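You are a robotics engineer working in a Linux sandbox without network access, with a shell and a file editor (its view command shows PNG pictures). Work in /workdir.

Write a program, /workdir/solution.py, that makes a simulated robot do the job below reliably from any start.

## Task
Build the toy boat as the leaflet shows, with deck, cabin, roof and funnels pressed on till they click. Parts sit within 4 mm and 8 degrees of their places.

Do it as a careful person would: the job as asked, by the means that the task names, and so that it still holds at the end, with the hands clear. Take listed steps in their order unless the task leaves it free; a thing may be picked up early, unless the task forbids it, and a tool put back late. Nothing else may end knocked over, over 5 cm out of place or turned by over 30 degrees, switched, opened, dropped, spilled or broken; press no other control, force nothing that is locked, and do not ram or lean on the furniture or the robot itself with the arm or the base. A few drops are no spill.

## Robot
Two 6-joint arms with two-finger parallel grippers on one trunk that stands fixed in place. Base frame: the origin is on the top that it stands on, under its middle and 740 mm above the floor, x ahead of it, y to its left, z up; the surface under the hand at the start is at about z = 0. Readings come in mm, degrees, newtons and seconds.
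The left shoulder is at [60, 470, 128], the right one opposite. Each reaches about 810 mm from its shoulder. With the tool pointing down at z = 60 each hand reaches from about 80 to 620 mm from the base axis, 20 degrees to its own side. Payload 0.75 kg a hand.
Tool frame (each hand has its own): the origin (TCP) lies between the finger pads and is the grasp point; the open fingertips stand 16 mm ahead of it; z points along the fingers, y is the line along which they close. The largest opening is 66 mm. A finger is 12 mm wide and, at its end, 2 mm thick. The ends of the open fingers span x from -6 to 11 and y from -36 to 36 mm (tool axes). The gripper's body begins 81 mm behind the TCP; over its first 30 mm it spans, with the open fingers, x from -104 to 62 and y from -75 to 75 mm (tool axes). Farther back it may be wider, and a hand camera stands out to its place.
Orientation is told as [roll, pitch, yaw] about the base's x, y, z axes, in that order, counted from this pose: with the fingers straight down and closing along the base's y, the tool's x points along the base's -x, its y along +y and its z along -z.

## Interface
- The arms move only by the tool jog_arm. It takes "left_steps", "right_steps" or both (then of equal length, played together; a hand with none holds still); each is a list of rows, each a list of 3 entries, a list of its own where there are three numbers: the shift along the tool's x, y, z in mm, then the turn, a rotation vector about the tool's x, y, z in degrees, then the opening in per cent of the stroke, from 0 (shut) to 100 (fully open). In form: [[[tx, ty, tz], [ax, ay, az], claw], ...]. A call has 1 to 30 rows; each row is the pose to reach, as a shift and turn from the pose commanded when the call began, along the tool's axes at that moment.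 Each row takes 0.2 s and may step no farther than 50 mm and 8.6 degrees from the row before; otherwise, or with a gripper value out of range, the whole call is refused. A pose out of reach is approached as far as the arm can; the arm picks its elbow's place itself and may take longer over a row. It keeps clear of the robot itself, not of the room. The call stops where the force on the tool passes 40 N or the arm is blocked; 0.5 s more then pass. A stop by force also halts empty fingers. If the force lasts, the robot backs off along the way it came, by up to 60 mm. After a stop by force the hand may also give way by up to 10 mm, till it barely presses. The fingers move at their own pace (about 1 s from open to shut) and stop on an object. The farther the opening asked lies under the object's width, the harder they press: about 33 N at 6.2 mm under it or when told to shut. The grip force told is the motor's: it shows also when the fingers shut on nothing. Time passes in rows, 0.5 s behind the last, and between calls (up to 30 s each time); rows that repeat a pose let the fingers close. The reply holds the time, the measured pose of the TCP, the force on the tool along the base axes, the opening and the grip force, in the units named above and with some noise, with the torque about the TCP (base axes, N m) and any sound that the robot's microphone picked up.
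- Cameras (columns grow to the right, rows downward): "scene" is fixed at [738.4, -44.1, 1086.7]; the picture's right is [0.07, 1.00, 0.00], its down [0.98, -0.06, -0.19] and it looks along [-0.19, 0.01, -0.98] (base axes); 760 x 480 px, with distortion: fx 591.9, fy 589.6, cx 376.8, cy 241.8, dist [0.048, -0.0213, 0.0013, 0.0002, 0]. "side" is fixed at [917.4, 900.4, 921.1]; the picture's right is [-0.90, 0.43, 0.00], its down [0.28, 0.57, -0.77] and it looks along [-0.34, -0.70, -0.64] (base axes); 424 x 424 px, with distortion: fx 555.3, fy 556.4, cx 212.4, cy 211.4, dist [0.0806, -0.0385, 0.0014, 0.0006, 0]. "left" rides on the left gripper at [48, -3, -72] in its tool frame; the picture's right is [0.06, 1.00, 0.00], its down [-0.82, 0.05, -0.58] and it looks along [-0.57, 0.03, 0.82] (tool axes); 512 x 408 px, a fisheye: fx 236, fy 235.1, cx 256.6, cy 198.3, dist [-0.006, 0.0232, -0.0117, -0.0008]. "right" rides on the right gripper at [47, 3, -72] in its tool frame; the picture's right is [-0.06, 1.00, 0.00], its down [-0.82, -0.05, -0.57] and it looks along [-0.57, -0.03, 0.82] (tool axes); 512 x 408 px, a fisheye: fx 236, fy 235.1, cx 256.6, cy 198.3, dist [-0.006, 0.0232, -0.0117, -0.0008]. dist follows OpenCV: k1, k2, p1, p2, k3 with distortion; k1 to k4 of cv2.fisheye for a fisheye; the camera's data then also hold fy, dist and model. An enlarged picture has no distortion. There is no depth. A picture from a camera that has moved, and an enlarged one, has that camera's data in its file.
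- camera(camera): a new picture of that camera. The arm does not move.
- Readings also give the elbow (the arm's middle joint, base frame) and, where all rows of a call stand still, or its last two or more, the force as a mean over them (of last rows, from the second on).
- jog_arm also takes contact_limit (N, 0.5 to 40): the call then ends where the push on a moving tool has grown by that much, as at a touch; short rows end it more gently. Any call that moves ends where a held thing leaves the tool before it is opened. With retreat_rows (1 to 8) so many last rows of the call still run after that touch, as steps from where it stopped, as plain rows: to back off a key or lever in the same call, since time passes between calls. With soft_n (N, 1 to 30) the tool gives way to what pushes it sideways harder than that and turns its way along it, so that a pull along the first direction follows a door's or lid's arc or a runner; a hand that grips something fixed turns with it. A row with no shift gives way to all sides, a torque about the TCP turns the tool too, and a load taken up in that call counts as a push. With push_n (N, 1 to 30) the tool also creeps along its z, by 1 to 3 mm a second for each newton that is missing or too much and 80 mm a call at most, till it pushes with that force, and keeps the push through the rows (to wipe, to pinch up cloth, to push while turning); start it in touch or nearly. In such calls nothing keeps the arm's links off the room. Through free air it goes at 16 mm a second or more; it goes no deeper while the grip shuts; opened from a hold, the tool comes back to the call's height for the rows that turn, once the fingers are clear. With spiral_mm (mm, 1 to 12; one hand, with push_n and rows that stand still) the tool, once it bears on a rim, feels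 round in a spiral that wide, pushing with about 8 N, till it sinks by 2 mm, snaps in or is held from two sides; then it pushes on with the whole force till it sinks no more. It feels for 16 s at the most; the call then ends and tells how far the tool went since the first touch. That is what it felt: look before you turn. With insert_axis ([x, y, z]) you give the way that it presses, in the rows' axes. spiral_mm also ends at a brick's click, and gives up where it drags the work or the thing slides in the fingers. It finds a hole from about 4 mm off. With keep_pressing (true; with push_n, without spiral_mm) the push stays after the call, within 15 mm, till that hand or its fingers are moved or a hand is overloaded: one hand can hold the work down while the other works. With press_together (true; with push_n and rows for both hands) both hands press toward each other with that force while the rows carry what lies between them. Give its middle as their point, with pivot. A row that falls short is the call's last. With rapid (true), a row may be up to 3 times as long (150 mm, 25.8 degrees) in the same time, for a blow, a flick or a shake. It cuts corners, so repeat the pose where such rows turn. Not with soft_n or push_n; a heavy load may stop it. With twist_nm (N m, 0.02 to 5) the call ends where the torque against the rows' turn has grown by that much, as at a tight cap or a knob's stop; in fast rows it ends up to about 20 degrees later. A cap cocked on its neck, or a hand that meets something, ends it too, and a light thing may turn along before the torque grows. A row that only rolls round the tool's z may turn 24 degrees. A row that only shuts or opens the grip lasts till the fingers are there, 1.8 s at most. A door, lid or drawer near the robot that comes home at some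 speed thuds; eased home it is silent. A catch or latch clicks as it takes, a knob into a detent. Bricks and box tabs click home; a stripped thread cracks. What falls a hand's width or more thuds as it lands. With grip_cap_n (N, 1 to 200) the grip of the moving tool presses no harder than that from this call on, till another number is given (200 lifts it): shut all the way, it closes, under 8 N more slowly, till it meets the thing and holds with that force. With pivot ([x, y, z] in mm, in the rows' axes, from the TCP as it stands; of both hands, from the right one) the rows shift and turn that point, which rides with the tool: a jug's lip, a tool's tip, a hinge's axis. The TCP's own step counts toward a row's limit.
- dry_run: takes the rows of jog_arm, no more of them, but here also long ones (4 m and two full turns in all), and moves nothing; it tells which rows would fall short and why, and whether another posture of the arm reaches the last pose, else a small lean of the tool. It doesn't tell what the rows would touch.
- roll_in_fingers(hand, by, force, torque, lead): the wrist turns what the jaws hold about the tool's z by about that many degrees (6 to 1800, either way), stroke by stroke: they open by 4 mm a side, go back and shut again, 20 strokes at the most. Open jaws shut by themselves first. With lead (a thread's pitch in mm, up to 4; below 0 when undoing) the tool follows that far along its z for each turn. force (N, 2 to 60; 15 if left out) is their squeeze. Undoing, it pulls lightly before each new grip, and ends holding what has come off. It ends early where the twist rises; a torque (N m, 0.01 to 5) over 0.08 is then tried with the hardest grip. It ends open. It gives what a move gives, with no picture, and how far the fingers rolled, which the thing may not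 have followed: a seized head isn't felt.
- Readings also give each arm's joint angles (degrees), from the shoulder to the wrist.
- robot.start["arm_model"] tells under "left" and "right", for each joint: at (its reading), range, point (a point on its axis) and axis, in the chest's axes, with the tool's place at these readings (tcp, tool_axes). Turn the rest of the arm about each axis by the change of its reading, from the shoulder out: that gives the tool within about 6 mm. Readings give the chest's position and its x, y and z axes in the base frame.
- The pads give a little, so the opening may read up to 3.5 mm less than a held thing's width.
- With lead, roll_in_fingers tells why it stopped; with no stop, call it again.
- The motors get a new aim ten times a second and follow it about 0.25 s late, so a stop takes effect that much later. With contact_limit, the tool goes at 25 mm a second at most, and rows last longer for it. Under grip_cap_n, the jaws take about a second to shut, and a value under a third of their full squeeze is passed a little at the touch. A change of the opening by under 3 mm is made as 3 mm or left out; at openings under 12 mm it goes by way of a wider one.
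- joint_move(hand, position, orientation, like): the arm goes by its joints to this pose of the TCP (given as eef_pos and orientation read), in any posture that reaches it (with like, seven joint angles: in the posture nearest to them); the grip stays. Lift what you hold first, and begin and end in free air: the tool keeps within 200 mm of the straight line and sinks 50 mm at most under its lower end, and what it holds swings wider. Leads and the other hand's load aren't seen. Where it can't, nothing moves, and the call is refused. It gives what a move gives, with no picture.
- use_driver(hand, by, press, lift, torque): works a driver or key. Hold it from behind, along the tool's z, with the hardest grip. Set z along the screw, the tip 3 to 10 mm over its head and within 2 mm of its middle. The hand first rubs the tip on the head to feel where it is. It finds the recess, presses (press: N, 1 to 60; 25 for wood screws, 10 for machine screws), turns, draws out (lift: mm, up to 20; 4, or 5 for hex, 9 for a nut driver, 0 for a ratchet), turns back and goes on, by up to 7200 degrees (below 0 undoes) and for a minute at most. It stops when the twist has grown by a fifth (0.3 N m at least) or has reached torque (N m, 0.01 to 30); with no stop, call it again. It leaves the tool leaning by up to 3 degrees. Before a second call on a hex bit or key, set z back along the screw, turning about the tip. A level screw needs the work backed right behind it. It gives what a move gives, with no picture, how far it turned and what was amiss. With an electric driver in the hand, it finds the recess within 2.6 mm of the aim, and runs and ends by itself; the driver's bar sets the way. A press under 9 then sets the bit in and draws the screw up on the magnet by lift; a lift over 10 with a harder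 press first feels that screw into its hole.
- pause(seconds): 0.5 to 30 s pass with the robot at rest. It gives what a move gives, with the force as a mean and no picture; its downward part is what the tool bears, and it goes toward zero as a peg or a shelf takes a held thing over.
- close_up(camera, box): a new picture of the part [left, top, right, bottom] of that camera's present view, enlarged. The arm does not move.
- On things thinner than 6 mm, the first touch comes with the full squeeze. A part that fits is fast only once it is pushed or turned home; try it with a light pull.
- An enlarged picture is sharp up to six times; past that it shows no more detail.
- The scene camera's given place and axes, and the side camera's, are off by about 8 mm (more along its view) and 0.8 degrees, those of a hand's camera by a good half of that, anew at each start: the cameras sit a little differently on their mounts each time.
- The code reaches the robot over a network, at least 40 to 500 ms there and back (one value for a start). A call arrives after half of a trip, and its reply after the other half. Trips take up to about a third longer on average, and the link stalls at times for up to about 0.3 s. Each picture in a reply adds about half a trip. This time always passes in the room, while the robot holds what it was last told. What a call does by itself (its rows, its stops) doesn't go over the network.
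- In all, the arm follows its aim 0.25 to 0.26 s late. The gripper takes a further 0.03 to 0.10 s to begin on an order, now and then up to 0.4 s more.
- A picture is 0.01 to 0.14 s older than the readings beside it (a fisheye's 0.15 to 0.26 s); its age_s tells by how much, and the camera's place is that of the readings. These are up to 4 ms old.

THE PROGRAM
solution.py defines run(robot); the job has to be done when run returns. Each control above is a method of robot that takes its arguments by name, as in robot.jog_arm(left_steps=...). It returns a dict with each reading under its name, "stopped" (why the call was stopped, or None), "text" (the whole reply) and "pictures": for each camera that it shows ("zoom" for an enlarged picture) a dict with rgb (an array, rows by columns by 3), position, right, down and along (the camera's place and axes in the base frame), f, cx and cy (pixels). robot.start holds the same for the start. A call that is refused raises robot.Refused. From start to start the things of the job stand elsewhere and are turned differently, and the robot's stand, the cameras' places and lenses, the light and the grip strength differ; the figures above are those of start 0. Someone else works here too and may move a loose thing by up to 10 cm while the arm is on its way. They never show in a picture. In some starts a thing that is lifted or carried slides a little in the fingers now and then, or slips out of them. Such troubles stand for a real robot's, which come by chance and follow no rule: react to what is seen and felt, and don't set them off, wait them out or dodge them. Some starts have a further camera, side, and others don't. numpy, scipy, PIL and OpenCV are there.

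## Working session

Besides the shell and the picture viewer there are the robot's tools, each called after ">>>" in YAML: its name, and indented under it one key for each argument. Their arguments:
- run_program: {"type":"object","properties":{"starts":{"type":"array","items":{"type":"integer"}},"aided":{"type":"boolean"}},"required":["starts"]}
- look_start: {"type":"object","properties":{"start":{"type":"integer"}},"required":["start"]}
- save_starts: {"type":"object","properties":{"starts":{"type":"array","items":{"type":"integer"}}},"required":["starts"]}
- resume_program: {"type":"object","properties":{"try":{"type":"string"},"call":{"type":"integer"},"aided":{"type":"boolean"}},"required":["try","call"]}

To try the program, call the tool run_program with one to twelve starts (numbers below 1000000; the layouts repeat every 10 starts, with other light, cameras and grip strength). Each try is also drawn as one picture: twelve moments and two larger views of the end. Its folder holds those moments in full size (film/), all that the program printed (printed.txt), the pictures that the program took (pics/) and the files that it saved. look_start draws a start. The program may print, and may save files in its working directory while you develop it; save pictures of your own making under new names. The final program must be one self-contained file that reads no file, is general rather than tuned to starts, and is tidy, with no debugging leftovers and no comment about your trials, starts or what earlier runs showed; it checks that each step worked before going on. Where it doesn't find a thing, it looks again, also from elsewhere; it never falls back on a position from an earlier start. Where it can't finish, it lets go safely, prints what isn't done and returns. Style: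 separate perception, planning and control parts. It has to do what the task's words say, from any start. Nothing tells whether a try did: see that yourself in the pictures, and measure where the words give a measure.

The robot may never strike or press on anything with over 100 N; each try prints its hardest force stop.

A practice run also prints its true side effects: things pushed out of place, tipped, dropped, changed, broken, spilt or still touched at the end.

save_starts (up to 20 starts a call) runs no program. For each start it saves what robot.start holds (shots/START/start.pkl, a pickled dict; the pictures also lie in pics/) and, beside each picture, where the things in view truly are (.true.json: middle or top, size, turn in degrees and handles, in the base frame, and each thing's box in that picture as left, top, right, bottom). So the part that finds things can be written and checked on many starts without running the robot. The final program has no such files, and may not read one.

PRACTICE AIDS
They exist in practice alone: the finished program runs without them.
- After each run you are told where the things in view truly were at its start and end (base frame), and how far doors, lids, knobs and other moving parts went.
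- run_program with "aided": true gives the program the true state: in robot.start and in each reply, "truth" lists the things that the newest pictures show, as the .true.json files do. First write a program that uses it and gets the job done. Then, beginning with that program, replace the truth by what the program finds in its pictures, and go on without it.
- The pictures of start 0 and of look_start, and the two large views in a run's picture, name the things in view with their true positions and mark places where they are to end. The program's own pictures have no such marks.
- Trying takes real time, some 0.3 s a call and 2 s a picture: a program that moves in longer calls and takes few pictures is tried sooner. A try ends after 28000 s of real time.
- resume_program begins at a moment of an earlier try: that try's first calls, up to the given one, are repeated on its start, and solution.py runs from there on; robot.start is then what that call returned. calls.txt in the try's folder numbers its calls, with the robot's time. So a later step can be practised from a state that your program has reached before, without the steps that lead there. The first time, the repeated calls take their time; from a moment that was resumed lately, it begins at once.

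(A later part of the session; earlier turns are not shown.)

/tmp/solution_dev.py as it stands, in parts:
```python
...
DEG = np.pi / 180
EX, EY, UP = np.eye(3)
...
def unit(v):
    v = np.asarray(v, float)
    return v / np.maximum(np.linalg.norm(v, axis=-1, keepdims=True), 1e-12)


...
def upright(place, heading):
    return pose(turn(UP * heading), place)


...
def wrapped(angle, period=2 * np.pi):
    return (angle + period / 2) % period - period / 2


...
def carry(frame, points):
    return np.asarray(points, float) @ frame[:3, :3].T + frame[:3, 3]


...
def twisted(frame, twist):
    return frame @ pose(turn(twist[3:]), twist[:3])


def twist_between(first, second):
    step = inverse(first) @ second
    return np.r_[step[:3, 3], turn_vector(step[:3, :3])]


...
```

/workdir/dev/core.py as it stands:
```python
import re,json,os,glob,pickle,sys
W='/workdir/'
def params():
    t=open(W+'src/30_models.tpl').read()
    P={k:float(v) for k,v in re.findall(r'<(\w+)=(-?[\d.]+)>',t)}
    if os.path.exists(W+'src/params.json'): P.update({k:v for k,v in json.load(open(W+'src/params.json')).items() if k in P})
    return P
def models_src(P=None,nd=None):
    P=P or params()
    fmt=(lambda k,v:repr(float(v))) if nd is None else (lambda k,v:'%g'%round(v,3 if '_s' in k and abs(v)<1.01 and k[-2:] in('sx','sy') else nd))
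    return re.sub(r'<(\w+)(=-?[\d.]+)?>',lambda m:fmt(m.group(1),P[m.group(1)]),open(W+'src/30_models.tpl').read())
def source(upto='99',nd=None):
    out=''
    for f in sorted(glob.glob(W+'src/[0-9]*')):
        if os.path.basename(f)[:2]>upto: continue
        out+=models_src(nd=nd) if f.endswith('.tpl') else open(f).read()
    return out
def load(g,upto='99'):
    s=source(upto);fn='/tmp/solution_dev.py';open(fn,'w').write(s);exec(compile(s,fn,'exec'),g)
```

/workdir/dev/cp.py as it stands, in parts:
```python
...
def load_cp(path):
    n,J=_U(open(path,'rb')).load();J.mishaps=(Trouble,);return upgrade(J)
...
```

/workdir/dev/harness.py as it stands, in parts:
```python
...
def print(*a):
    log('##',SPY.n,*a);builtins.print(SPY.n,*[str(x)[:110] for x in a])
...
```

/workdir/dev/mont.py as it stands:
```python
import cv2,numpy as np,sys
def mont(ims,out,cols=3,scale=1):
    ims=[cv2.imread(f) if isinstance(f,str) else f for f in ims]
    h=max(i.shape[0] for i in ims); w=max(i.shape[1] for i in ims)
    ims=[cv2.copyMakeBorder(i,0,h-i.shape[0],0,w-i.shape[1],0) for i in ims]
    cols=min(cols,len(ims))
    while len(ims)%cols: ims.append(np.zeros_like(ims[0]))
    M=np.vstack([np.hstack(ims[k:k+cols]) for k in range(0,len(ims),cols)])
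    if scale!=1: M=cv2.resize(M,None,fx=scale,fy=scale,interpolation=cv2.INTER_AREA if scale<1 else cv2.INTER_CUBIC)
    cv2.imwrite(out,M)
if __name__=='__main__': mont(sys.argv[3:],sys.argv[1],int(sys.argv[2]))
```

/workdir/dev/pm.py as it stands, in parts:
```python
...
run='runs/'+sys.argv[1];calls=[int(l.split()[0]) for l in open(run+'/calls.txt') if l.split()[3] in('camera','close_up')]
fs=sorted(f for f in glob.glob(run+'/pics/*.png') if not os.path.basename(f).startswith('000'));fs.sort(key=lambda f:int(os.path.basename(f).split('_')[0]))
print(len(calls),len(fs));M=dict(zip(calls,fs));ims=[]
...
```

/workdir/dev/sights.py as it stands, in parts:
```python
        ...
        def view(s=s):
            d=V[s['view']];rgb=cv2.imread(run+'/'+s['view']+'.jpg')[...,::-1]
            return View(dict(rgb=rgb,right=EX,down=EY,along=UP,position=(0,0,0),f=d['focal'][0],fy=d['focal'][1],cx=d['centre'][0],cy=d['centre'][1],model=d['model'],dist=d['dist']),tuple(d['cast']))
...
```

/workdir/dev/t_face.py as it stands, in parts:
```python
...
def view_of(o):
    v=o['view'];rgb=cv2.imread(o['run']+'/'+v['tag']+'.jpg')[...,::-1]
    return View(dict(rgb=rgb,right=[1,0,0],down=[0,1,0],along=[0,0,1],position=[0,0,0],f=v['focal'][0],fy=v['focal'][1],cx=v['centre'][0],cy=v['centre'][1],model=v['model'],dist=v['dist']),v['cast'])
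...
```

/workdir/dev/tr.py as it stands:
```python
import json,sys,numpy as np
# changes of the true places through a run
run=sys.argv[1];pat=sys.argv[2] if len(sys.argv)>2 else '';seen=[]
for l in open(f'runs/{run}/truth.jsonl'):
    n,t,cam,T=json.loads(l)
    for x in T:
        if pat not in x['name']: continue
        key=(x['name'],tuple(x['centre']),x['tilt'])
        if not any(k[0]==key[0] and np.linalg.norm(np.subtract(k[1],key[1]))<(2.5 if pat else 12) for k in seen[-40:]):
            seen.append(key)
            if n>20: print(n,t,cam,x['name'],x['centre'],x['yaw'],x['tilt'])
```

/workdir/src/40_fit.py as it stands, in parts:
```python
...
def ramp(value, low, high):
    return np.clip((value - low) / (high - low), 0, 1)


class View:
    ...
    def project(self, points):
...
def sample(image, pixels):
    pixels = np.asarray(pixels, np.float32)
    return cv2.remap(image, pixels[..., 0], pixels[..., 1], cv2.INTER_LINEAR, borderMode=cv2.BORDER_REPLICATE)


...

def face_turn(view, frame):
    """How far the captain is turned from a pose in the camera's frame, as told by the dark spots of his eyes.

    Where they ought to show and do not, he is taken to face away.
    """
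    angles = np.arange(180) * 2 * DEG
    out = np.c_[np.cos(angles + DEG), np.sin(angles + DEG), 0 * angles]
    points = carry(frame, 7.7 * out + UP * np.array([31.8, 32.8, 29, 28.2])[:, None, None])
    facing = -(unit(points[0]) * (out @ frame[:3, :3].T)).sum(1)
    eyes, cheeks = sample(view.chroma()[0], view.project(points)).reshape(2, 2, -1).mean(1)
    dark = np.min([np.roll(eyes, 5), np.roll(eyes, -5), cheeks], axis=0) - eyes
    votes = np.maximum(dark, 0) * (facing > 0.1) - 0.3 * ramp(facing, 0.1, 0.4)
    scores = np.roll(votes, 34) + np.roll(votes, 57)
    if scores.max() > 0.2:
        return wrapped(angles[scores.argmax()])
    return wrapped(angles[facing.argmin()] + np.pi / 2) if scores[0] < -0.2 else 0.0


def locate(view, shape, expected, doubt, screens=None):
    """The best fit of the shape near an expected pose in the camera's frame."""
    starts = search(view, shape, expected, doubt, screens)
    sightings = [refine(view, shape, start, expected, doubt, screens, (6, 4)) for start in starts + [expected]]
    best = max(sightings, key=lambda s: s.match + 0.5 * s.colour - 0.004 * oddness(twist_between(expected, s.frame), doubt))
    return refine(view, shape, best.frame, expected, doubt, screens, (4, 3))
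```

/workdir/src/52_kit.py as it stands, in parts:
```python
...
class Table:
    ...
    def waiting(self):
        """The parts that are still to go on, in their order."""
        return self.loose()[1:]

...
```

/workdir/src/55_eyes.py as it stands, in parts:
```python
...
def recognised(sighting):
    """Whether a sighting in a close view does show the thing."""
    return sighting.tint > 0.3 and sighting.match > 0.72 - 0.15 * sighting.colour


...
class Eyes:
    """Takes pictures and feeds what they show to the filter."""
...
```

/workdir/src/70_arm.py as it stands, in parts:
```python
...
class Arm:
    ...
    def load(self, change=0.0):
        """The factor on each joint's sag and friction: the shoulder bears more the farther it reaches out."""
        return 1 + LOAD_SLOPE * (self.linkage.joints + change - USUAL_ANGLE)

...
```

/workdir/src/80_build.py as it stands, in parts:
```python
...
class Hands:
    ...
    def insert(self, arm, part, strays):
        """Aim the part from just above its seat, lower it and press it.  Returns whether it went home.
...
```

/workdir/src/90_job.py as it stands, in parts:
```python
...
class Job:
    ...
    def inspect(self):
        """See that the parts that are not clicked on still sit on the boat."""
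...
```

```bash
cd /workdir && cat dev/sub.py && python - <<'E'
import sys;sys.path.insert(0,'dev')
from sub import sub
s=open('src/40_fit.py').read()
a=s.index('def face_turn');b=s.index('def locate')
s=s[:a]+'''def face_turn(view, frame):
    """How far the captain is turned from a pose in the camera's frame, as told by the grey spots of his eyes.

    Where they ought to show and do not, he is taken to face away.
    """
    angles = np.arange(180) * 2 * DEG
    out = np.c_[np.cos(angles), np.sin(angles), 0 * angles]
    points = carry(frame, 7.7 * out + UP * np.arange(28, 34, 0.5)[:, None, None])
    facing = -(unit(points[8]) * (out @ frame[:3, :3].T)).sum(1)
    red, green, _ = np.moveaxis(sample(view.rgb, view.project(points)), -1, 0)
    skin = np.maximum(cv2.blur(red / np.exp(view.cast[0]) - green, (3, 2)), 0) + 1
    around = np.min([np.roll(skin[6:], 6, 1), np.roll(skin[6:], -6, 1), skin[1:-5]], axis=0)
    spots = ((around - skin[6:]) / np.maximum(around, 0.3 * np.median(skin[:, np.argsort(facing)[-40:]]))).max(0)
    spots = np.maximum(np.roll(spots, 1) + spots + np.roll(spots, -1), 0) / 3
    votes = (spots - 0.33) * ramp(facing, 0.1, 0.4)
    scores = np.roll(votes, 34) + np.roll(votes, 57)
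    if scores.max() > 0.04:
        return wrapped(angles[scores.argmax()])
    return wrapped(angles[facing.argmin()] + np.pi / 2) if scores[0] < -0.22 else 0.0


'''+s[b:]
open('src/40_fit.py','w').write(s)
E
cat > dev/t_face3.py <<'E'
import sys;sys.path.insert(0,'/workdir/dev')
from t_face import *
rng=np.random.default_rng(0);np.set_printoptions(suppress=True,precision=1,linewidth=160)
E=[];J=[];H=[]
for o in F:
    if o['res']<4 or o['el']>80: continue
    v=view_of(o);e=wrapped(face_turn(v,o['frame'])-o['true']*DEG)/DEG
    if o['held']: H.append(e);continue
    E.append(e)
    for _ in range(6):
        a=rng.choice([0,0,rng.uniform(-180,180)]);fr=twisted(o['frame'],np.r_[rng.normal(0,.35,3),0,0,0])@upright((0,0,0),a*DEG)
        j=wrapped(face_turn(v,fr)-(o['true']-a)*DEG)/DEG;J.append(j)
        if abs(j)>8: print(o['run'],o['n'],'off %.0f el %.0f prior off %.0f err %.0f'%(o['off'],o['el'],a-o['true'],j))
for x in(E,J,H): print(len(x),np.percentile(x,[0,1,5,25,50,75,95,99,100]))
E
python dev/t_face3.py
```

```text
def sub(path,old,new):
    path='/workdir/src/'+path
    s=open(path).read();assert s.count(old)==1,(path,old,s.count(old));open(path,'w').write(s.replace(old,new))
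runs/026_start23 472 off -61 el 50 prior off -1 err -9
runs/026_start27 573 off -62 el 45 prior off -42 err 8
runs/026_start33 508 off -65 el 54 prior off 0 err 8
runs/026_start33 532 off -64 el 47 prior off -0 err -116
runs/026_start34 460 off -68 el 54 prior off -0 err -112
runs/026_start35 522 off -66 el 52 prior off 77 err -9
runs/026_start35 524 off -65 el 47 prior off 1 err 9
runs/026_start35 524 off -65 el 47 prior off 1 err 9
runs/026_start35 555 off -95 el 36 prior off -112 err 10
runs/026_start35 555 off -95 el 36 prior off 2 err 10
runs/026_start35 571 off -95 el 41 prior off -15 err -15
runs/026_start35 571 off -95 el 41 prior off -110 err -110
runs/026_start37 517 off -63 el 56 prior off 0 err -10
runs/026_start38 493 off -82 el 32 prior off -0 err 10
runs/026_start38 512 off -82 el 37 prior off -0 err 10
runs/030_start39 464 off -64 el 54 prior off -0 err 10
runs/030_start41 567 off -65 el 43 prior off -72 err -10
runs/030_start42 474 off -63 el 52 prior off -60 err -10
runs/030_start42 476 off -63 el 39 prior off 1 err -11
runs/031_start43 534 off -64 el 34 prior off 1 err 9
runs/031_start44 577 off -61 el 43 prior off -55 err -9
runs/031_start46 536 off -61 el 31 prior off -3 err -9
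runs/031_start47 483 off -77 el 52 prior off 1 err -103
runs/031_start47 485 off -76 el 49 prior off 1 err 9
runs/031_start47 487 off -76 el 35 prior off 14 err -8
runs/031_start47 505 off -75 el 39 prior off -0 err 10
runs/031_start48 484 off -78 el 45 prior off -0 err 10
runs/031_start48 484 off -78 el 45 prior off 174 err -8
runs/031_start48 486 off -78 el 31 prior off -0 err 10
runs/031_start48 508 off -77 el 35 prior off -30 err 10
runs/031_start48 508 off -77 el 35 prior off -1 err 11
runs/031_start49 497 off -61 el 37 prior off -0 err -10
runs/031_start50 480 off -62 el 38 prior off -1 err -9
runs/031_start53 453 off -77 el 51 prior off 1 err 9
runs/031_start53 453 off -77 el 51 prior off 43 err 9
runs/032_start46 1021 off 29 el 54 prior off -106 err 34
runs/032_start47 755 off -54 el 60 prior off -61 err -61
runs/032_start47 776 off -76 el 54 prior off 1 err 9
runs/032_start47 776 off -76 el 54 prior off 1 err 9
runs/032_start50 777 off -79 el 43 prior off 0 err -12
runs/032_start50 777 off -79 el 43 prior off -61 err -11
runs/032_start50 796 off -79 el 48 prior off -0 err -8
runs/032_start50 796 off -79 el 48 prior off -0 err -8
runs/032_start50 796 off -79 el 48 prior off -0 err -8
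runs/032_start52 1020 off 30 el 63 prior off -95 err -95
runs/032_start52 1020 off 30 el 63 prior off -104 err 8
runs/032_start52 1029 off -74 el 60 prior off -37 err -9
runs/032_start52 1031 off -73 el 49 prior off -2 err 10
runs/032_start52 1031 off -73 el 49 prior off -2 err -108
runs/032_start52 1055 off -74 el 51 prior off -2 err 8
runs/032_start52 1055 off -74 el 51 prior off -2 err -10
runs/032_start52 1055 off -74 el 51 prior off -2 err 8
runs/036_start61 581 off -66 el 42 prior off 0 err -12
runs/036_start62 537 off -15 el 34 prior off -130 err -40
runs/036_start62 538 off -15 el 35 prior off -45 err -11
runs/036_start63 530 off -66 el 52 prior off -129 err 9
runs/036_start63 530 off -66 el 52 prior off 0 err -10
runs/036_start64 490 off -62 el 38 prior off -0 err 10
runs/036_start65 559 off -62 el 51 prior off 0 err -10
runs/036_start65 561 off -62 el 38 prior off 112 err -12
runs/036_start65 582 off -80 el 43 prior off 18 err -10
runs/036_start65 582 off -80 el 43 prior off 18 err 8
runs/036_start65 582 off -80 el 43 prior off 18 err -10
runs/036_start65 592 off -78 el 53 prior off 0 err -10
runs/036_start65 592 off -78 el 53 prior off 0 err 8
runs/036_start65 618 off -76 el 44 prior off -13 err 11
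runs/036_start66 477 off -59 el 54 prior off -0 err -10
runs/036_start67 534 off -74 el 38 prior off 0 err 10
runs/036_start68 492 off -62 el 41 prior off -53 err -9
runs/036_start69 615 off -65 el 53 prior off -0 err -8
runs/036_start69 640 off -65 el 41 prior off -0 err -10
184 [-3.9 -2.4 -1.9 -0.8 -0.1  0.4  2.1  2.7  2.7]
1104 [-116.2  -11.6   -7.3   -3.    -0.2    2.6    6.5    9.8   34.1]
76 [-117.3 -110.    -5.1   -2.8   -2.    -1.2    0.1    2.1    2.2]
```

```bash
cd /workdir && grep -h "scene captain" runs/03[16]*/log.txt | grep see | cut -c1-60; sed -n 428,445p runs/036_start62/log.txt | cut -c1-120; python dev/mont.py /tmp/a.jpg 2 runs/036_start62/fit_0589.jpg runs/036_start62/view_0589_0.jpg
```

```text
     see 217 scene captain m0.82 c0.43 s0.83 [-0.9  0.6  0.1
     see 281 scene captain m0.82 c0.43 s0.83 [-0.9  0.6  0.1
     see 605 scene captain m0.21 c0.02 s0.78 [ 1.7 -1.1  0.5
     see 589 scene captain m0.15 c0.08 s0.69 [ 0.2 -2.3 -0.2
     see 584 side axle m0.87 c0.99 s0.29 [3.6 2.3 4.6] [-0.   0.4 -0.4]
     see 585 scene hull m0.19 c0.02 s0.23 [ 0.1  2.8 -2.8] [ 0.5 -0.  -0.2]
     see 585 scene hull wide m0.56 c0.41 s0.29 [ -8.7  25.5 -24.1] [ 1.9 -4.  -0.4]
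     see 586 side hull m0.65 c0.49 s0.31 [ 12.8 -24.   30.5] [-1.4  3.3  0.4]
     see 586 side hull wide m0.71 c0.60 s0.31 [ 13.9 -29.4  32.8] [-3.   4.2  0.6]
     see 587 scene hull m0.15 c0.02 s0.25 [-1.   2.6 -3.2] [-0.5  0.4 -0.4]
     see 587 scene hull wide m0.40 c0.24 s0.28 [-14.2  24.8 -15. ] [-3.5 -7.7 -2.1]
     see 587 scene white buoy m0.30 c0.00 s0.90 [-2.7  5.9  2.3] [-1.3  1.8 -0. ]
     see 588 side hull m0.72 c0.57 s0.31 [ 1.6 -0.9  1.2] [-0.7  1.1  0.5]
     see 588 side white buoy m0.85 c0.15 s0.83 [ 0.6 -0.   0.4] [1.  0.1 0. ]
     see 589 scene hull m0.12 c0.01 s0.16 [ 0.3 -1.   0.7] [-0.1 -0.3  0.1]
     see 589 scene hull wide m0.12 c0.01 s0.16 [ 1.   0.8 -0.2] [ 0.7 -0.3 -0.5]
     see 589 scene captain m0.15 c0.08 s0.69 [ 0.2 -2.3 -0.2] [-1.3 -2.5 -0. ]
     see 590 side captain m0.88 c0.33 s0.72 [0.6 0.3 0.2] [-0.9 -1.2  0. ]
     see 591 scene hull m0.09 c0.03 s0.09 [ 0.3 -1.   0.9] [-0.4 -0.4 -0.3]
     see 591 scene mast m0.14 c0.00 s0.74 [2.4 1.4 2.6] [-6.6 -0.8 -0. ]
     see 592 side hull m0.75 c0.64 s0.26 [ 0.1  2.5 -1.3] [ 0.4 -0.4  0.1]
## 592 The boat is built.
```

View /tmp/a.jpg

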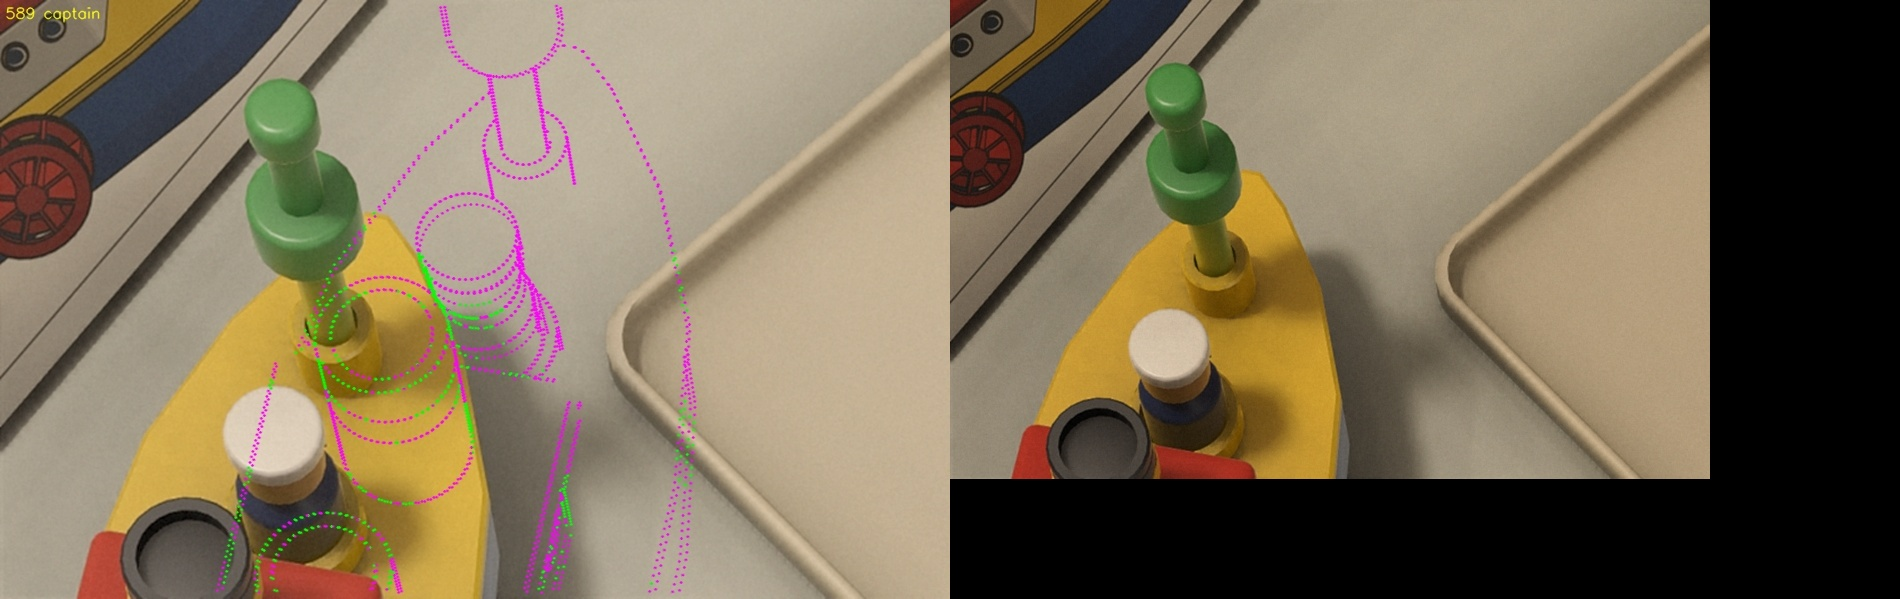

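```bash
cd /workdir && sed -n 412,429p runs/036_start62/log.txt | cut -c1-140; python dev/tr.py 036_start62 hull | tail -5; grep -l "see 605 scene captain" runs/03[16]*/log.txt; f=$(grep -l "see 605 scene captain" runs/03[16]*/log.txt); grep -B14 -A6 "see 605 scene captain" $f | cut -c1-140;  python dev/tr.py $(basename $(dirname $f)) hull | tail -4
```

```text
   569 seen mast [-0.1 -0.  -0.3] [ 0.5 -0.4  0.2] F [ 4.7 -6.6  6.4] w 17.6
     see 573 left hull m0.70 c0.52 s0.15 [-0.1 -0.3  1.5] [0.2 0.2 0.1]
     see 573 left deck m0.86 c0.85 s0.34 [0.1 0.  0.6] [ 0.3  0.3 -0. ]
     see 573 left mast m0.72 c0.36 s0.70 [-0.3 -0.3 -0.4] [-0.9  0.5  0. ]
   573 after mast [-0.3 -0.3 -0.4] [-0.9  0.5 -0. ] F [-0.4 -0.3 -3.4] w 32.4
== checkpoint call 578 t 988.0 real 1316 cpu 100
     see 579 scene hull m0.70 c0.51 s0.23 [ 1.   0.3 -0.8] [ 0.6 -0.2 -0.4]
     see 579 scene aft weight m0.00 c0.00 s0.00 [0. 0. 0.] [0. 0. 0.]
     see 580 side hull m0.69 c0.56 s0.33 [ 3.4 -9.2  9.7] [-0.9  1.8  0.5]
     see 580 side aft weight m0.00 c0.00 s0.00 [0. 0. 0.] [0. 0. 0.]
     see 581 scene hull m0.60 c0.49 s0.23 [ -4.6  10.2 -10.9] [ 0.9 -1.3 -0.1]
     see 581 scene hull wide m0.65 c0.52 s0.23 [-7.9  9.7 -6.9] [1.2 0.3 0.1]
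     see 581 scene fore weight m0.00 c0.00 s0.00 [0. 0. 0.] [0. 0. 0.]
     see 582 side fore weight m0.00 c0.00 s0.00 [0. 0. 0.] [0. 0. 0.]
     see 583 scene hull m0.41 c0.17 s0.28 [ -5.3  12.9 -15.4] [-0.2 -1.2 -2.3]
     see 583 scene hull wide m0.68 c0.45 s0.29 [ -8.3  18.1 -23. ] [ 0.9  1.3 -0.1]
     see 584 side axle m0.87 c0.99 s0.29 [3.6 2.3 4.6] [-0.   0.4 -0.4]
     see 585 scene hull m0.19 c0.02 s0.23 [ 0.1  2.8 -2.8] [ 0.5 -0.  -0.2]
133 226.4 right boat hull [400.0, -30.0, 25.0] 125.0 3
138 232.2 right boat hull [400.0, -28.0, 20.0] 126.0 0
569 973.8 left boat hull [398.0, -25.0, 20.0] 125.0 0
runs/031_start46/log.txt
     see 600 side axle m0.88 c0.99 s0.29 [2.4 5.  2.8] [-0.   0.3 -1.3]
     see 601 scene hull m0.12 c-0.00 s0.27 [0.4 0.6 0.2] [ 0.7 -0.4  0.4]
     see 601 scene hull wide m0.48 c0.30 s0.29 [-17.6  37.2 -18.6] [ 0.  -7.8 -4.3]
     see 601 scene orange buoy m0.36 c-0.00 s0.43 [ 1.8 -5.1 -0.5] [0.5 1.1 0.1]
     see 602 side hull m0.62 c0.49 s0.31 [ 1.2 -2.9 -1. ] [-2.   1.2 -1.2]
     see 602 side hull wide m0.64 c0.50 s0.31 [ 1.1 -2.5 -3.5] [-3.2  1.  -1.6]
     see 603 scene hull m0.12 c-0.01 s0.28 [-0.2  0.7 -0.3] [1.5 0.  0.2]
     see 603 scene hull wide m0.31 c0.15 s0.29 [-15.7  26.2 -10.3] [-10.9 -13.5  -6.4]
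     see 603 scene white buoy m0.43 c-0.01 s1.00 [9.8 4.8 2.3] [-2.8  7.6  0.3]
     see 604 side hull m0.61 c0.45 s0.32 [-0.7 -1.2  0.6] [-0.5  0.  -0.9]
     see 604 side hull wide m0.62 c0.46 s0.32 [-0.4 -1.6  0.2] [-0.9 -0.1 -1.2]
     see 604 side white buoy m0.85 c0.27 s0.83 [0.2 0.3 0.4] [2.2 1.  0. ]
     see 605 scene hull m0.13 c0.01 s0.22 [ 1.2 -1.4  1.5] [-0.4 -0.6  0.7]
     see 605 scene hull wide m0.21 c0.01 s0.19 [-2.6  7.8 -2.1] [-5.7 -5.2 13.6]
     see 605 scene captain m0.21 c0.02 s0.78 [ 1.7 -1.1  0.5] [-2.9 -0.6  0. ]
     see 606 side hull m0.58 c0.48 s0.38 [-0.1  1.3  2.1] [ 1.3 -0.1  1. ]
     see 606 side hull wide m0.61 c0.53 s0.37 [ 3.3 -3.9  6.8] [ 1.5 -2.7 -1.8]
     see 606 side captain m0.87 c0.19 s0.73 [ 1.4 -0.1 -0.3] [-0.8 -2.6 -0. ]
     see 607 scene hull m0.10 c0.01 s0.11 [ 0.7 -1.6  0.8] [ 0.1  0.4 -1. ]
     see 607 scene mast m0.15 c0.00 s0.71 [-0.4  1.4  1.3] [-7.2 -3.   0. ]
     see 608 side hull m0.64 c0.55 s0.25 [ 2.2 -1.6  1.3] [ 0.3 -1.6 -1.6]
141 252.0 right boat hull [401.0, -27.0, 25.0] 126.0 2
146 258.5 right boat hull [400.0, -27.0, 20.0] 126.0 0
339 609.9 left boat hull [397.0, -25.0, 20.0] 126.0 0
```

```bash
cd /workdir && cat src/50_world.py
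```

```text
# ======================================================================================
# Perception: one filter over the poses of the parts, the hands and the cameras
# ======================================================================================

STRAIGHTEST = 12 * DEG


class Body:
    """Something whose pose is estimated relative to a parent, or to the base if it has none."""

    def __init__(self, name):
        self.name, self.parent, self.local, self.slot = name, None, np.eye(4), None

    @property
    def pose(self):
        return self.local if self.parent is None else self.parent.pose @ self.local

    def own_slope(self):
        return np.eye(6)

    def nudge(self, change):
        self.local = twisted(self.local, change)

    def rides_on(self, other):
        return self is other or (self.parent is not None and self.parent.rides_on(other))


class Linkage(Body):
    """An arm's joints.  Its estimated state is how far each joint truly is from its reading."""

    TURNING = [0, 1, 3, 4, 5, 6]

    def __init__(self, name, model, chest):
        super().__init__(name)
        self.home = np.radians(model["at"])[self.TURNING]
        self.limits = np.radians(model["range"])[self.TURNING]
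        self.points = carry(chest, model["point"])[self.TURNING]
        self.axes = unit(np.array(model["axis"])[self.TURNING] @ chest[:3, :3].T)
        self.tool = chest @ pose(Rotation.from_matrix(np.array(model["tool_axes"]).T).as_matrix(), model["tcp"])
        self.shoulder, elbow, wrist = self.points[[1, 2, 4]]
        self.lengths = np.linalg.norm([elbow - self.shoulder, wrist - elbow, self.tool[:3, 3] - wrist], axis=1)
        self.joints, self.offsets, self.reading = self.home, np.zeros(6), self.tool

    def forward(self, joints):
        """The tool's pose, and its twist for a turn of each joint."""
        frame, axes, points = np.eye(4), np.zeros((6, 3)), np.zeros((6, 3))
        for k in range(6):
            axes[k], points[k] = frame[:3, :3] @ self.axes[k], carry(frame, self.points[k])
            rotation = turn(self.axes[k] * (joints[k] - self.home[k]))
            frame = frame @ pose(rotation, self.points[k] - rotation @ self.points[k])
        frame = frame @ self.tool
        return frame, np.c_[np.cross(axes, frame[:3, 3] - points) @ frame[:3, :3], axes @ frame[:3, :3]].T

    def solve(self, target, joints):
        """The joints near those given that bring the model's tool as close to the target as they can."""
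        weights = np.r_[1, 1, 1, 300, 300, 300]
        for _ in range(25):
            frame, slope = self.forward(joints)
            slope, miss = slope * weights[:, None], twist_between(frame, target) * weights
            step = np.linalg.solve(slope.T @ slope + 25 * np.eye(6), slope.T @ miss)
            if joints[2] + step[2] < STRAIGHTEST:
                step = np.linalg.solve(slope.T @ slope + np.diag([25, 25, 1e12, 25, 25, 25]), slope.T @ miss)
                step[2] = (STRAIGHTEST - joints[2]) / 2
            joints = joints + step * min(1, 0.3 / (np.abs(step).max() + 1e-12))
            if np.abs(step).max() < 1e-5:
                break
        return joints

    def moved(self, change):
        """What the tool's pose would read after that change of the joints."""
        return self.reading @ inverse(self.forward(self.joints)[0]) @ self.forward(self.joints + change)[0]

    def take(self, reading, joints):
        self.reading, self.joints = reading, self.solve(reading, joints)
        self.nudge(0)

    def own_slope(self):
        return self.slope

    def nudge(self, change):
        self.offsets = self.offsets + change
        self.local, self.slope = self.moved(self.offsets), self.forward(self.joints + self.offsets)[1]


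class World:
    """A Kalman filter whose state is a twist for each body."""

    def __init__(self):
        self.bodies, self.covariance = [], np.zeros((0, 0))

    def put(self, body, parent, local, doubt):
        """Start a body's estimate afresh."""
        if body.slot is None:
            body.slot = slice(len(self.covariance), len(self.covariance) + 6)
            self.bodies.append(body)
            self.covariance = np.pad(self.covariance, (0, 6))
        body.parent, body.local = parent, local
        self.covariance[body.slot] = self.covariance[:, body.slot] = 0
        self.loosen(body, doubt)
        return body

    def loosen(self, body, doubt):
        self.covariance[body.slot, body.slot] += doubt

    def fade(self, body, kept, doubt):
        """Let a body's offset from its parent drift back to nothing, give or take the doubt."""
        body.local = twisted(np.eye(4), kept * twist_between(np.eye(4), body.local))
        self.covariance[body.slot] *= kept
        self.covariance[:, body.slot] *= kept
        self.loosen(body, (1 - kept ** 2) * doubt)

    def slope(self, body):
        slope = np.zeros((6, len(self.covariance)))
        if body is not None:
            if body.parent is not None:
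                slope = twist_map(inverse(body.local)) @ self.slope(body.parent)
            slope[:, body.slot] += body.own_slope()
        return slope

    def relative(self, body, base=None):
        """A body's pose in the frame of another, that pose's slope over the state, and its doubt."""
        frame = body.pose if base is None else inverse(base.pose) @ body.pose
        slope = self.slope(body) - twist_map(inverse(frame)) @ self.slope(base)
        return frame, slope, slope @ self.covariance @ slope.T + spread(1e-3, 1e-4)

    def attach(self, body, parent):
        """From now on the body moves with that parent."""
        frame, slope, _ = self.relative(body, parent)
        change = np.eye(len(self.covariance))
        change[body.slot] = slope
        self.covariance = change @ self.covariance @ change.T
        body.parent, body.local = parent, frame

    def absorb(self, slope, doubt, information, pull):
        """Take in a measurement of a relative pose; `pull` is its information times its surprise."""
        belief = np.linalg.inv(doubt)
        after = np.linalg.inv(belief + information)
        gain = self.covariance @ slope.T @ belief
        self.covariance -= gain @ (doubt - after) @ gain.T
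        self.covariance = (self.covariance + self.covariance.T) / 2
        change = gain @ after @ pull
        for body in self.bodies:
            body.nudge(change[body.slot])

    def tell(self, body, base, frame, doubt):
        """Take in that a body is at a pose in the frame of `base`, give or take the doubt."""
        expected, slope, own = self.relative(body, base)
        information = np.linalg.inv(doubt)
        self.absorb(slope, own, information, information @ twist_between(expected, frame))
```

```bash
cd /workdir && cat dev/cp.py; cat dev/upgrade.py; ls runs/036_start62/pics | tail -6; cat runs/036_start62/pics/$(ls runs/036_start62/pics | tail -2 | grep json); tail -4 runs/036_start62/calls.txt; cat dev/t_mover.py | head -60
```

```text
"""load a checkpoint into the present sources"""
import sys,pickle,time,json,glob,os
sys.path.insert(0,'/workdir/dev')
import core
core.load(globals(),'99')
np.set_printoptions(suppress=True,precision=1,linewidth=200)
class _U(pickle.Unpickler):
    def persistent_load(s,n): return None if n=='robot' else globals()[n]
def load_cp(path):
    n,J=_U(open(path,'rb')).load();J.mishaps=(Trouble,);return upgrade(J)
def describe(arm,frame,grasp,merit=0):
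    a=frame@grasp;h=np.arctan2(-a[0,1],a[1,1])/DEG
    return '%s t%d h%d m%.0f'%(arm.side[0],np.arctan2(a[:3,2]@np.cross(a[:3,1],UP),-a[2,2])/DEG,h,merit)

exec(open('/workdir/dev/upgrade.py').read())
def upgrade(J):
    for c in J.eyes.fixed+[a.camera for a in J.arms]: c.__dict__.setdefault('balanced',False)
    for t in J.table.trays: t.__dict__.setdefault('forms',[t])
    for p,q in zip(J.table.parts,make_kit()):
        if 'forms' not in p.__dict__:
            p.forms=[p]+q.forms[1:]
            for f in p.forms[1:]: f.part=p
        for k in('holds','handles','stands','snug','depth','handy','faced'): setattr(p,k,getattr(q,k))
        for k,v in q.__dict__.items(): p.__dict__.setdefault(k,v)
        for f,g in zip(p.forms[1:],q.forms[1:]):
            for k in('holds','handles','shape','own','lean','handy','foot'): setattr(f,k,getattr(g,k))
    for p in J.table.parts:
        if p.seated: J.table.mark(p,True)
    for a in J.arms: a.hold=a.held and a.held.holds[0]
    for k,v in Table().__dict__.items(): J.table.__dict__.setdefault(k,v)
    return J
645_zoom.json
645_zoom.png
646_zoom.json
646_zoom.png
647_scene.json
647_scene.png
{"position": [780.0, -215.8, 1025.2], "right": [0.7121, 0.7021, 0.0], "down": [0.6668, -0.6763, -0.3131], "along": [-0.2198, 0.2229, -0.9497], "f": 585.7, "cx": 376.8, "cy": 241.8, "fy": 583.4, "dist": [0.048, -0.0213, 0.0013, 0.0002, 0], "model": "radial", "age_s": 0.073}590 1006.1 s close_up
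591 1007.4 s close_up
592 1008.1 s close_up
593 1008.8 s camera
"""planner alone, with a simulated mover: python dev/t_mover.py seed0 seed1 [name]"""
exec(open('/workdir/dev/cp.py').read())
import io,contextlib,builtins
LEAF=[(196,156,87),(193,72,89),(193,76,99),(198,119,89),(198,104,88),(188,75,92),(190,73,83),(186,145,81),(178,130,86),(196,136,88)]
RUNS={int(r.split('start')[1])%10:r for r in sorted(glob.glob('runs/03[01]*')) if r[-2:] not in('52','54')}
def ring_of(t,frame): return cv2.convexHull(carry(frame,t.cloud())[:,:2].astype(np.float32))
def gap(t,frame,o,of):
    a,b=ring_of(t,frame),ring_of(o,of)
    if cv2.intersectConvexConvex(a,b)[0]>0: return -1
    return min(min(-cv2.pointPolygonTest(a,tuple(map(float,p[0])),True) for p in b),min(-cv2.pointPolygonTest(b,tuple(map(float,p[0])),True) for p in a))
def displace(J,rng,lay,name):
    T=J.table;C=[p for p in T.loose() if p.name!='mast' and not p.riders and (not name or name in p.name)]
    if not C: return None
    p=C[rng.integers(len(C))];tray=next((t for t in T.trays if t.covers(p.pose[:3,3])),None)
    for _ in range(200):
        a=rng.uniform(0,2*np.pi);f=p.pose@upright((0,0,0),rng.uniform(-22,22)*DEG);f[:2,3]+=rng.uniform(30,100)*np.array([np.cos(a),np.sin(a)])
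        pts=carry(f,p.cloud())
        if tray:
            q=carry(inverse(tray.pose),pts)
            if (np.abs(q[:,:2])>(104,129)).any(): continue
        else:
            x,y,h=LEAF[lay];q=carry(inverse(upright((x,y,0),h*DEG)),pts)
            if ((np.abs(q[:,0])<215)&(q[:,1]>-102)).any() or pts[:,0].max()>690: continue
            if ((pts[:,0]<305)&(np.abs(pts[:,1]+254)<115)).any(): continue
            if any(gap(p,f,t,t.pose)<4 for t in T.trays): continue
        if any(gap(p,f,o,o.pose)<4 for o in T.loose() if o is not p): continue
        old=p.pose;p.local=f;return '%s %s->%s'%(p.name,old[:2,3].round(),f[:2,3].round())
def take(self,arm,part,st):
    if part.home is None: part.home=part.pose
    EV.append('%s:%s'%(arm.side[0],part.name[:7]));arm.hold=st.hold;arm.held=self.world.put(part,arm.hand,inverse(st.grasp),spread(1,1))
def set_down(self,arm,goal,st):
    part,arm.held=arm.held,None;self.world.put(part,None,goal,spread(1,1));EV[-1]+='>%d,%d'%tuple(goal[:2,3])
    for o in self.table.loose()+self.table.trays:
        if o is not part and not(o in self.table.trays and o.covers(goal[:3,3])) and gap(part,goal,o,o.pose)<1: BAD.append('%s hits %s'%(part.name,o.name))
def seat(self,arm,st):
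    part,arm.held=arm.held,None;self.world.put(part,part.support,inverse(part.support.seat)@part.seat,spread(1,1));self.table.mark(part,True)
Hands.take,Hands.set_down,Hands.seat=take,set_down,seat
Job.start_up=Job.clear_hands=lambda s:None
Job.inspect=lambda s:setattr(s,'inspected',True)
def trial(seed,name=None,verbose=False):
    global EV,BAD
    rng=np.random.default_rng(seed);lay=seed%10;J=load_cp(sorted(glob.glob(RUNS[lay]+'/cp_*'),key=lambda f:int(f.split('_')[-1][:-4]))[0]);EV=[];BAD=[];what=[]
    when=rng.integers(0,6) if rng.random()<.6 else rng.integers(5,16);count=[0]
    def stock(s):
        if count[0]==when: what.append(displace(J,rng,lay,name))
        count[0]+=1
    Job.take_stock=stock;out=io.StringIO();t=time.time()
    with contextlib.redirect_stdout(out): J.build()
    left=[p.name for p in J.table.waiting()]
    if left or BAD or verbose or len(EV)>19: print(seed,'FAIL' if left else 'ok',left[:1],BAD,'at',when,what,len(EV),'moves, troubles',out.getvalue().count('Trouble'),'%.0fs'%(time.time()-t),flush=True)
    if verbose: print(' '.join(EV));print(out.getvalue()[:300])
    return J,bool(left or BAD)
if __name__=='__main__':
    a,b=map(int,sys.argv[1:3]);t=time.time()
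    print('bad',sum(trial(s,(sys.argv[3:]+[None])[0],b-a==1)[1] for s in range(a,b)),'of',b-a,'%.0fs'%(time.time()-t))
```

```bash
cd /workdir && cat > dev/t_insp.py <<'E'
"""replay the final inspection of earlier runs"""
exec(open('/workdir/dev/cp.py').read())
from PIL import Image
class Fake:
    def __init__(s,run,n):
        calls=[int(l.split()[0]) for l in open(run+'/calls.txt') if l.split()[3] in('camera','close_up')]
        fs=sorted((f for f in glob.glob(run+'/pics/*.png') if not os.path.basename(f).startswith('000')),key=lambda f:int(os.path.basename(f).split('_')[0]))
        s.q=[f for c,f in zip(calls,fs) if c>n]
    def close_up(s,camera,box=None):
        f=s.q.pop(0);d=json.load(open(f[:-3]+'json'));d['rgb']=np.array(Image.open(f));return {'pictures':{'zoom':d,camera:d}}
    camera=close_up
old=Eyes.sight;L=[]
def sight(s,camera,view,body,slack=1.0):
    r=old(s,camera,view,body,slack)
    if body.name!='hull' and r.share>=.2: L.append('%s:%s%.2f%s'%(camera.name[:2],body.name[:2],r.match,'' if recognised(r) else '!'))
    return r
Eyes.sight=sight
for run in sorted(sum((glob.glob('runs/'+a+'*') for a in sys.argv[1:]),[])):
    cps=sorted(glob.glob(run+'/cp_*'),key=lambda f:int(f.split('_')[-1][:-4]))
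    if not cps or not os.path.isdir(run+'/pics'): continue
    J=load_cp(cps[-1])
    if J.table.waiting(): continue
    J.eyes.robot=Fake(run,int(cps[-1].split('_')[-1][:-4]));h=J.table.hull.pose;L.clear()
    try: J.inspect();r='ok'
    except Exception as e: r=repr(e)
    d=twist_between(h,J.table.hull.pose);print(run[5:],r,'hull %.1f mm %.1f deg'%(np.linalg.norm(d[:3]),np.linalg.norm(d[3:])/DEG),' '.join(L),flush=True)
E
OMP_NUM_THREADS=1 python dev/t_insp.py 031 036 2>&1 | cut -c1-190
```

```text
031_start43 ok hull 3.3 mm 0.6 deg sc:ax0.86 si:ax0.82 sc:or0.85 si:or0.80 sc:wh0.90 si:wh0.90 sc:ca0.90 si:ca0.89 sc:ma0.84 si:ma0.90
031_start44 ok hull 0.6 mm 0.6 deg sc:ax0.84 si:ax0.81 sc:or0.85 si:or0.84 sc:wh0.89 si:wh0.91 sc:ca0.89 sc:ma0.81 si:ma0.88
031_start45 ok hull 12.6 mm 1.3 deg sc:ax0.86 si:ax0.83 sc:or0.87 si:or0.80 sc:wh0.91 si:wh0.93 sc:ca0.90 si:ca0.89 sc:ma0.85 si:ma0.89
031_start46 ok hull 60.4 mm 3.4 deg sc:ax0.82 si:ax0.88 sc:or0.36! si:or0.87 sc:wh0.43! si:wh0.85 sc:ca0.21! si:ca0.87 sc:ma0.15! si:ma0.92
031_start47 ok hull 3.8 mm 0.5 deg sc:ax0.85 si:ax0.88 sc:or0.85 si:or0.87 sc:wh0.89 si:wh0.91 sc:ca0.89 si:ca0.89 sc:ma0.82 si:ma0.91
031_start48 ok hull 3.1 mm 1.1 deg sc:ax0.85 si:ax0.88 sc:or0.81 si:or0.85 sc:wh0.90 si:wh0.90 sc:ca0.90 si:ca0.91 sc:ma0.84 si:ma0.87
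031_start49 ok hull 0.5 mm 0.3 deg sc:ax0.86 si:ax0.85 sc:or0.81 si:or0.86 sc:wh0.88 si:wh0.81 sc:ca0.90 si:ca0.86 sc:ma0.81 si:ma0.91
031_start50 ok hull 2.7 mm 0.7 deg sc:ax0.85 si:ax0.80 sc:or0.83 si:or0.80 sc:wh0.90 si:wh0.90 sc:ca0.89 si:ca0.87! sc:ma0.83 si:ma0.91
031_start51 ok hull 5.1 mm 0.5 deg sc:ax0.84 si:ax0.86 sc:or0.85 si:or0.91 sc:wh0.90 si:wh0.86 sc:ca0.90 si:ca0.87 sc:ma0.81 si:ma0.91
031_start53 ok hull 6.2 mm 1.0 deg sc:ax0.82 si:ax0.85 sc:or0.84 si:or0.87 sc:wh0.84 si:wh0.89 sc:ca0.88 si:ca0.88 sc:ma0.82 si:ma0.90
036_start60 ok hull 3.7 mm 1.3 deg sc:ax0.85 si:ax0.86 sc:or0.84 si:or0.91 sc:wh0.87 si:wh0.80 sc:ca0.89 si:ca0.85 sc:ma0.81 si:ma0.91
036_start61 ok hull 30.8 mm 3.1 deg sc:ax0.84 si:ax0.86 sc:or0.87 si:or0.89 sc:wh0.87 si:wh0.85 sc:ca0.89 si:ca0.87 sc:ma0.85 si:ma0.90
036_start62 ok hull 57.9 mm 5.3 deg sc:ax0.81 si:ax0.87 sc:or0.80 si:or0.91 sc:wh0.30! si:wh0.85 sc:ca0.15! si:ca0.88 sc:ma0.14! si:ma0.92
036_start63 ok hull 1.2 mm 0.4 deg sc:ax0.82 si:ax0.87 sc:or0.81 si:or0.88 sc:wh0.90 si:wh0.83 sc:ca0.89 si:ca0.86 sc:ma0.83 si:ma0.91
036_start64 ok hull 2.2 mm 1.2 deg sc:ax0.84 si:ax0.84 sc:or0.83 si:or0.88 sc:wh0.89 si:wh0.91 sc:ca0.90 sc:ma0.83 si:ma0.92
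036_start65 ok hull 2.2 mm 0.8 deg sc:ax0.84 si:ax0.87 sc:or0.73 si:or0.86 sc:wh0.90 si:wh0.86 sc:ca0.90 sc:ma0.84 si:ma0.92
036_start66 ok hull 2.1 mm 0.2 deg sc:ax0.84 si:ax0.82 sc:or0.86 si:or0.82 sc:wh0.90 si:wh0.89 sc:ca0.91 sc:ma0.83 si:ma0.92
036_start67 ok hull 5.2 mm 0.7 deg sc:ax0.84 si:ax0.83 sc:or0.86 si:or0.88 sc:wh0.89 si:wh0.91 sc:ca0.90 sc:ma0.82 si:ma0.92
036_start68 ok hull 0.2 mm 0.4 deg sc:ax0.84 si:ax0.84 sc:or0.84 si:or0.90 sc:wh0.91 si:wh0.92 sc:ca0.91 sc:ma0.85 si:ma0.93
036_start69 ok hull 47.2 mm 0.5 deg sc:ax0.84 si:ax0.87 sc:or0.83 si:or0.88 sc:wh0.88 si:wh0.85 sc:ca0.90 si:ca0.85 sc:ma0.33! si:ma0.92
```

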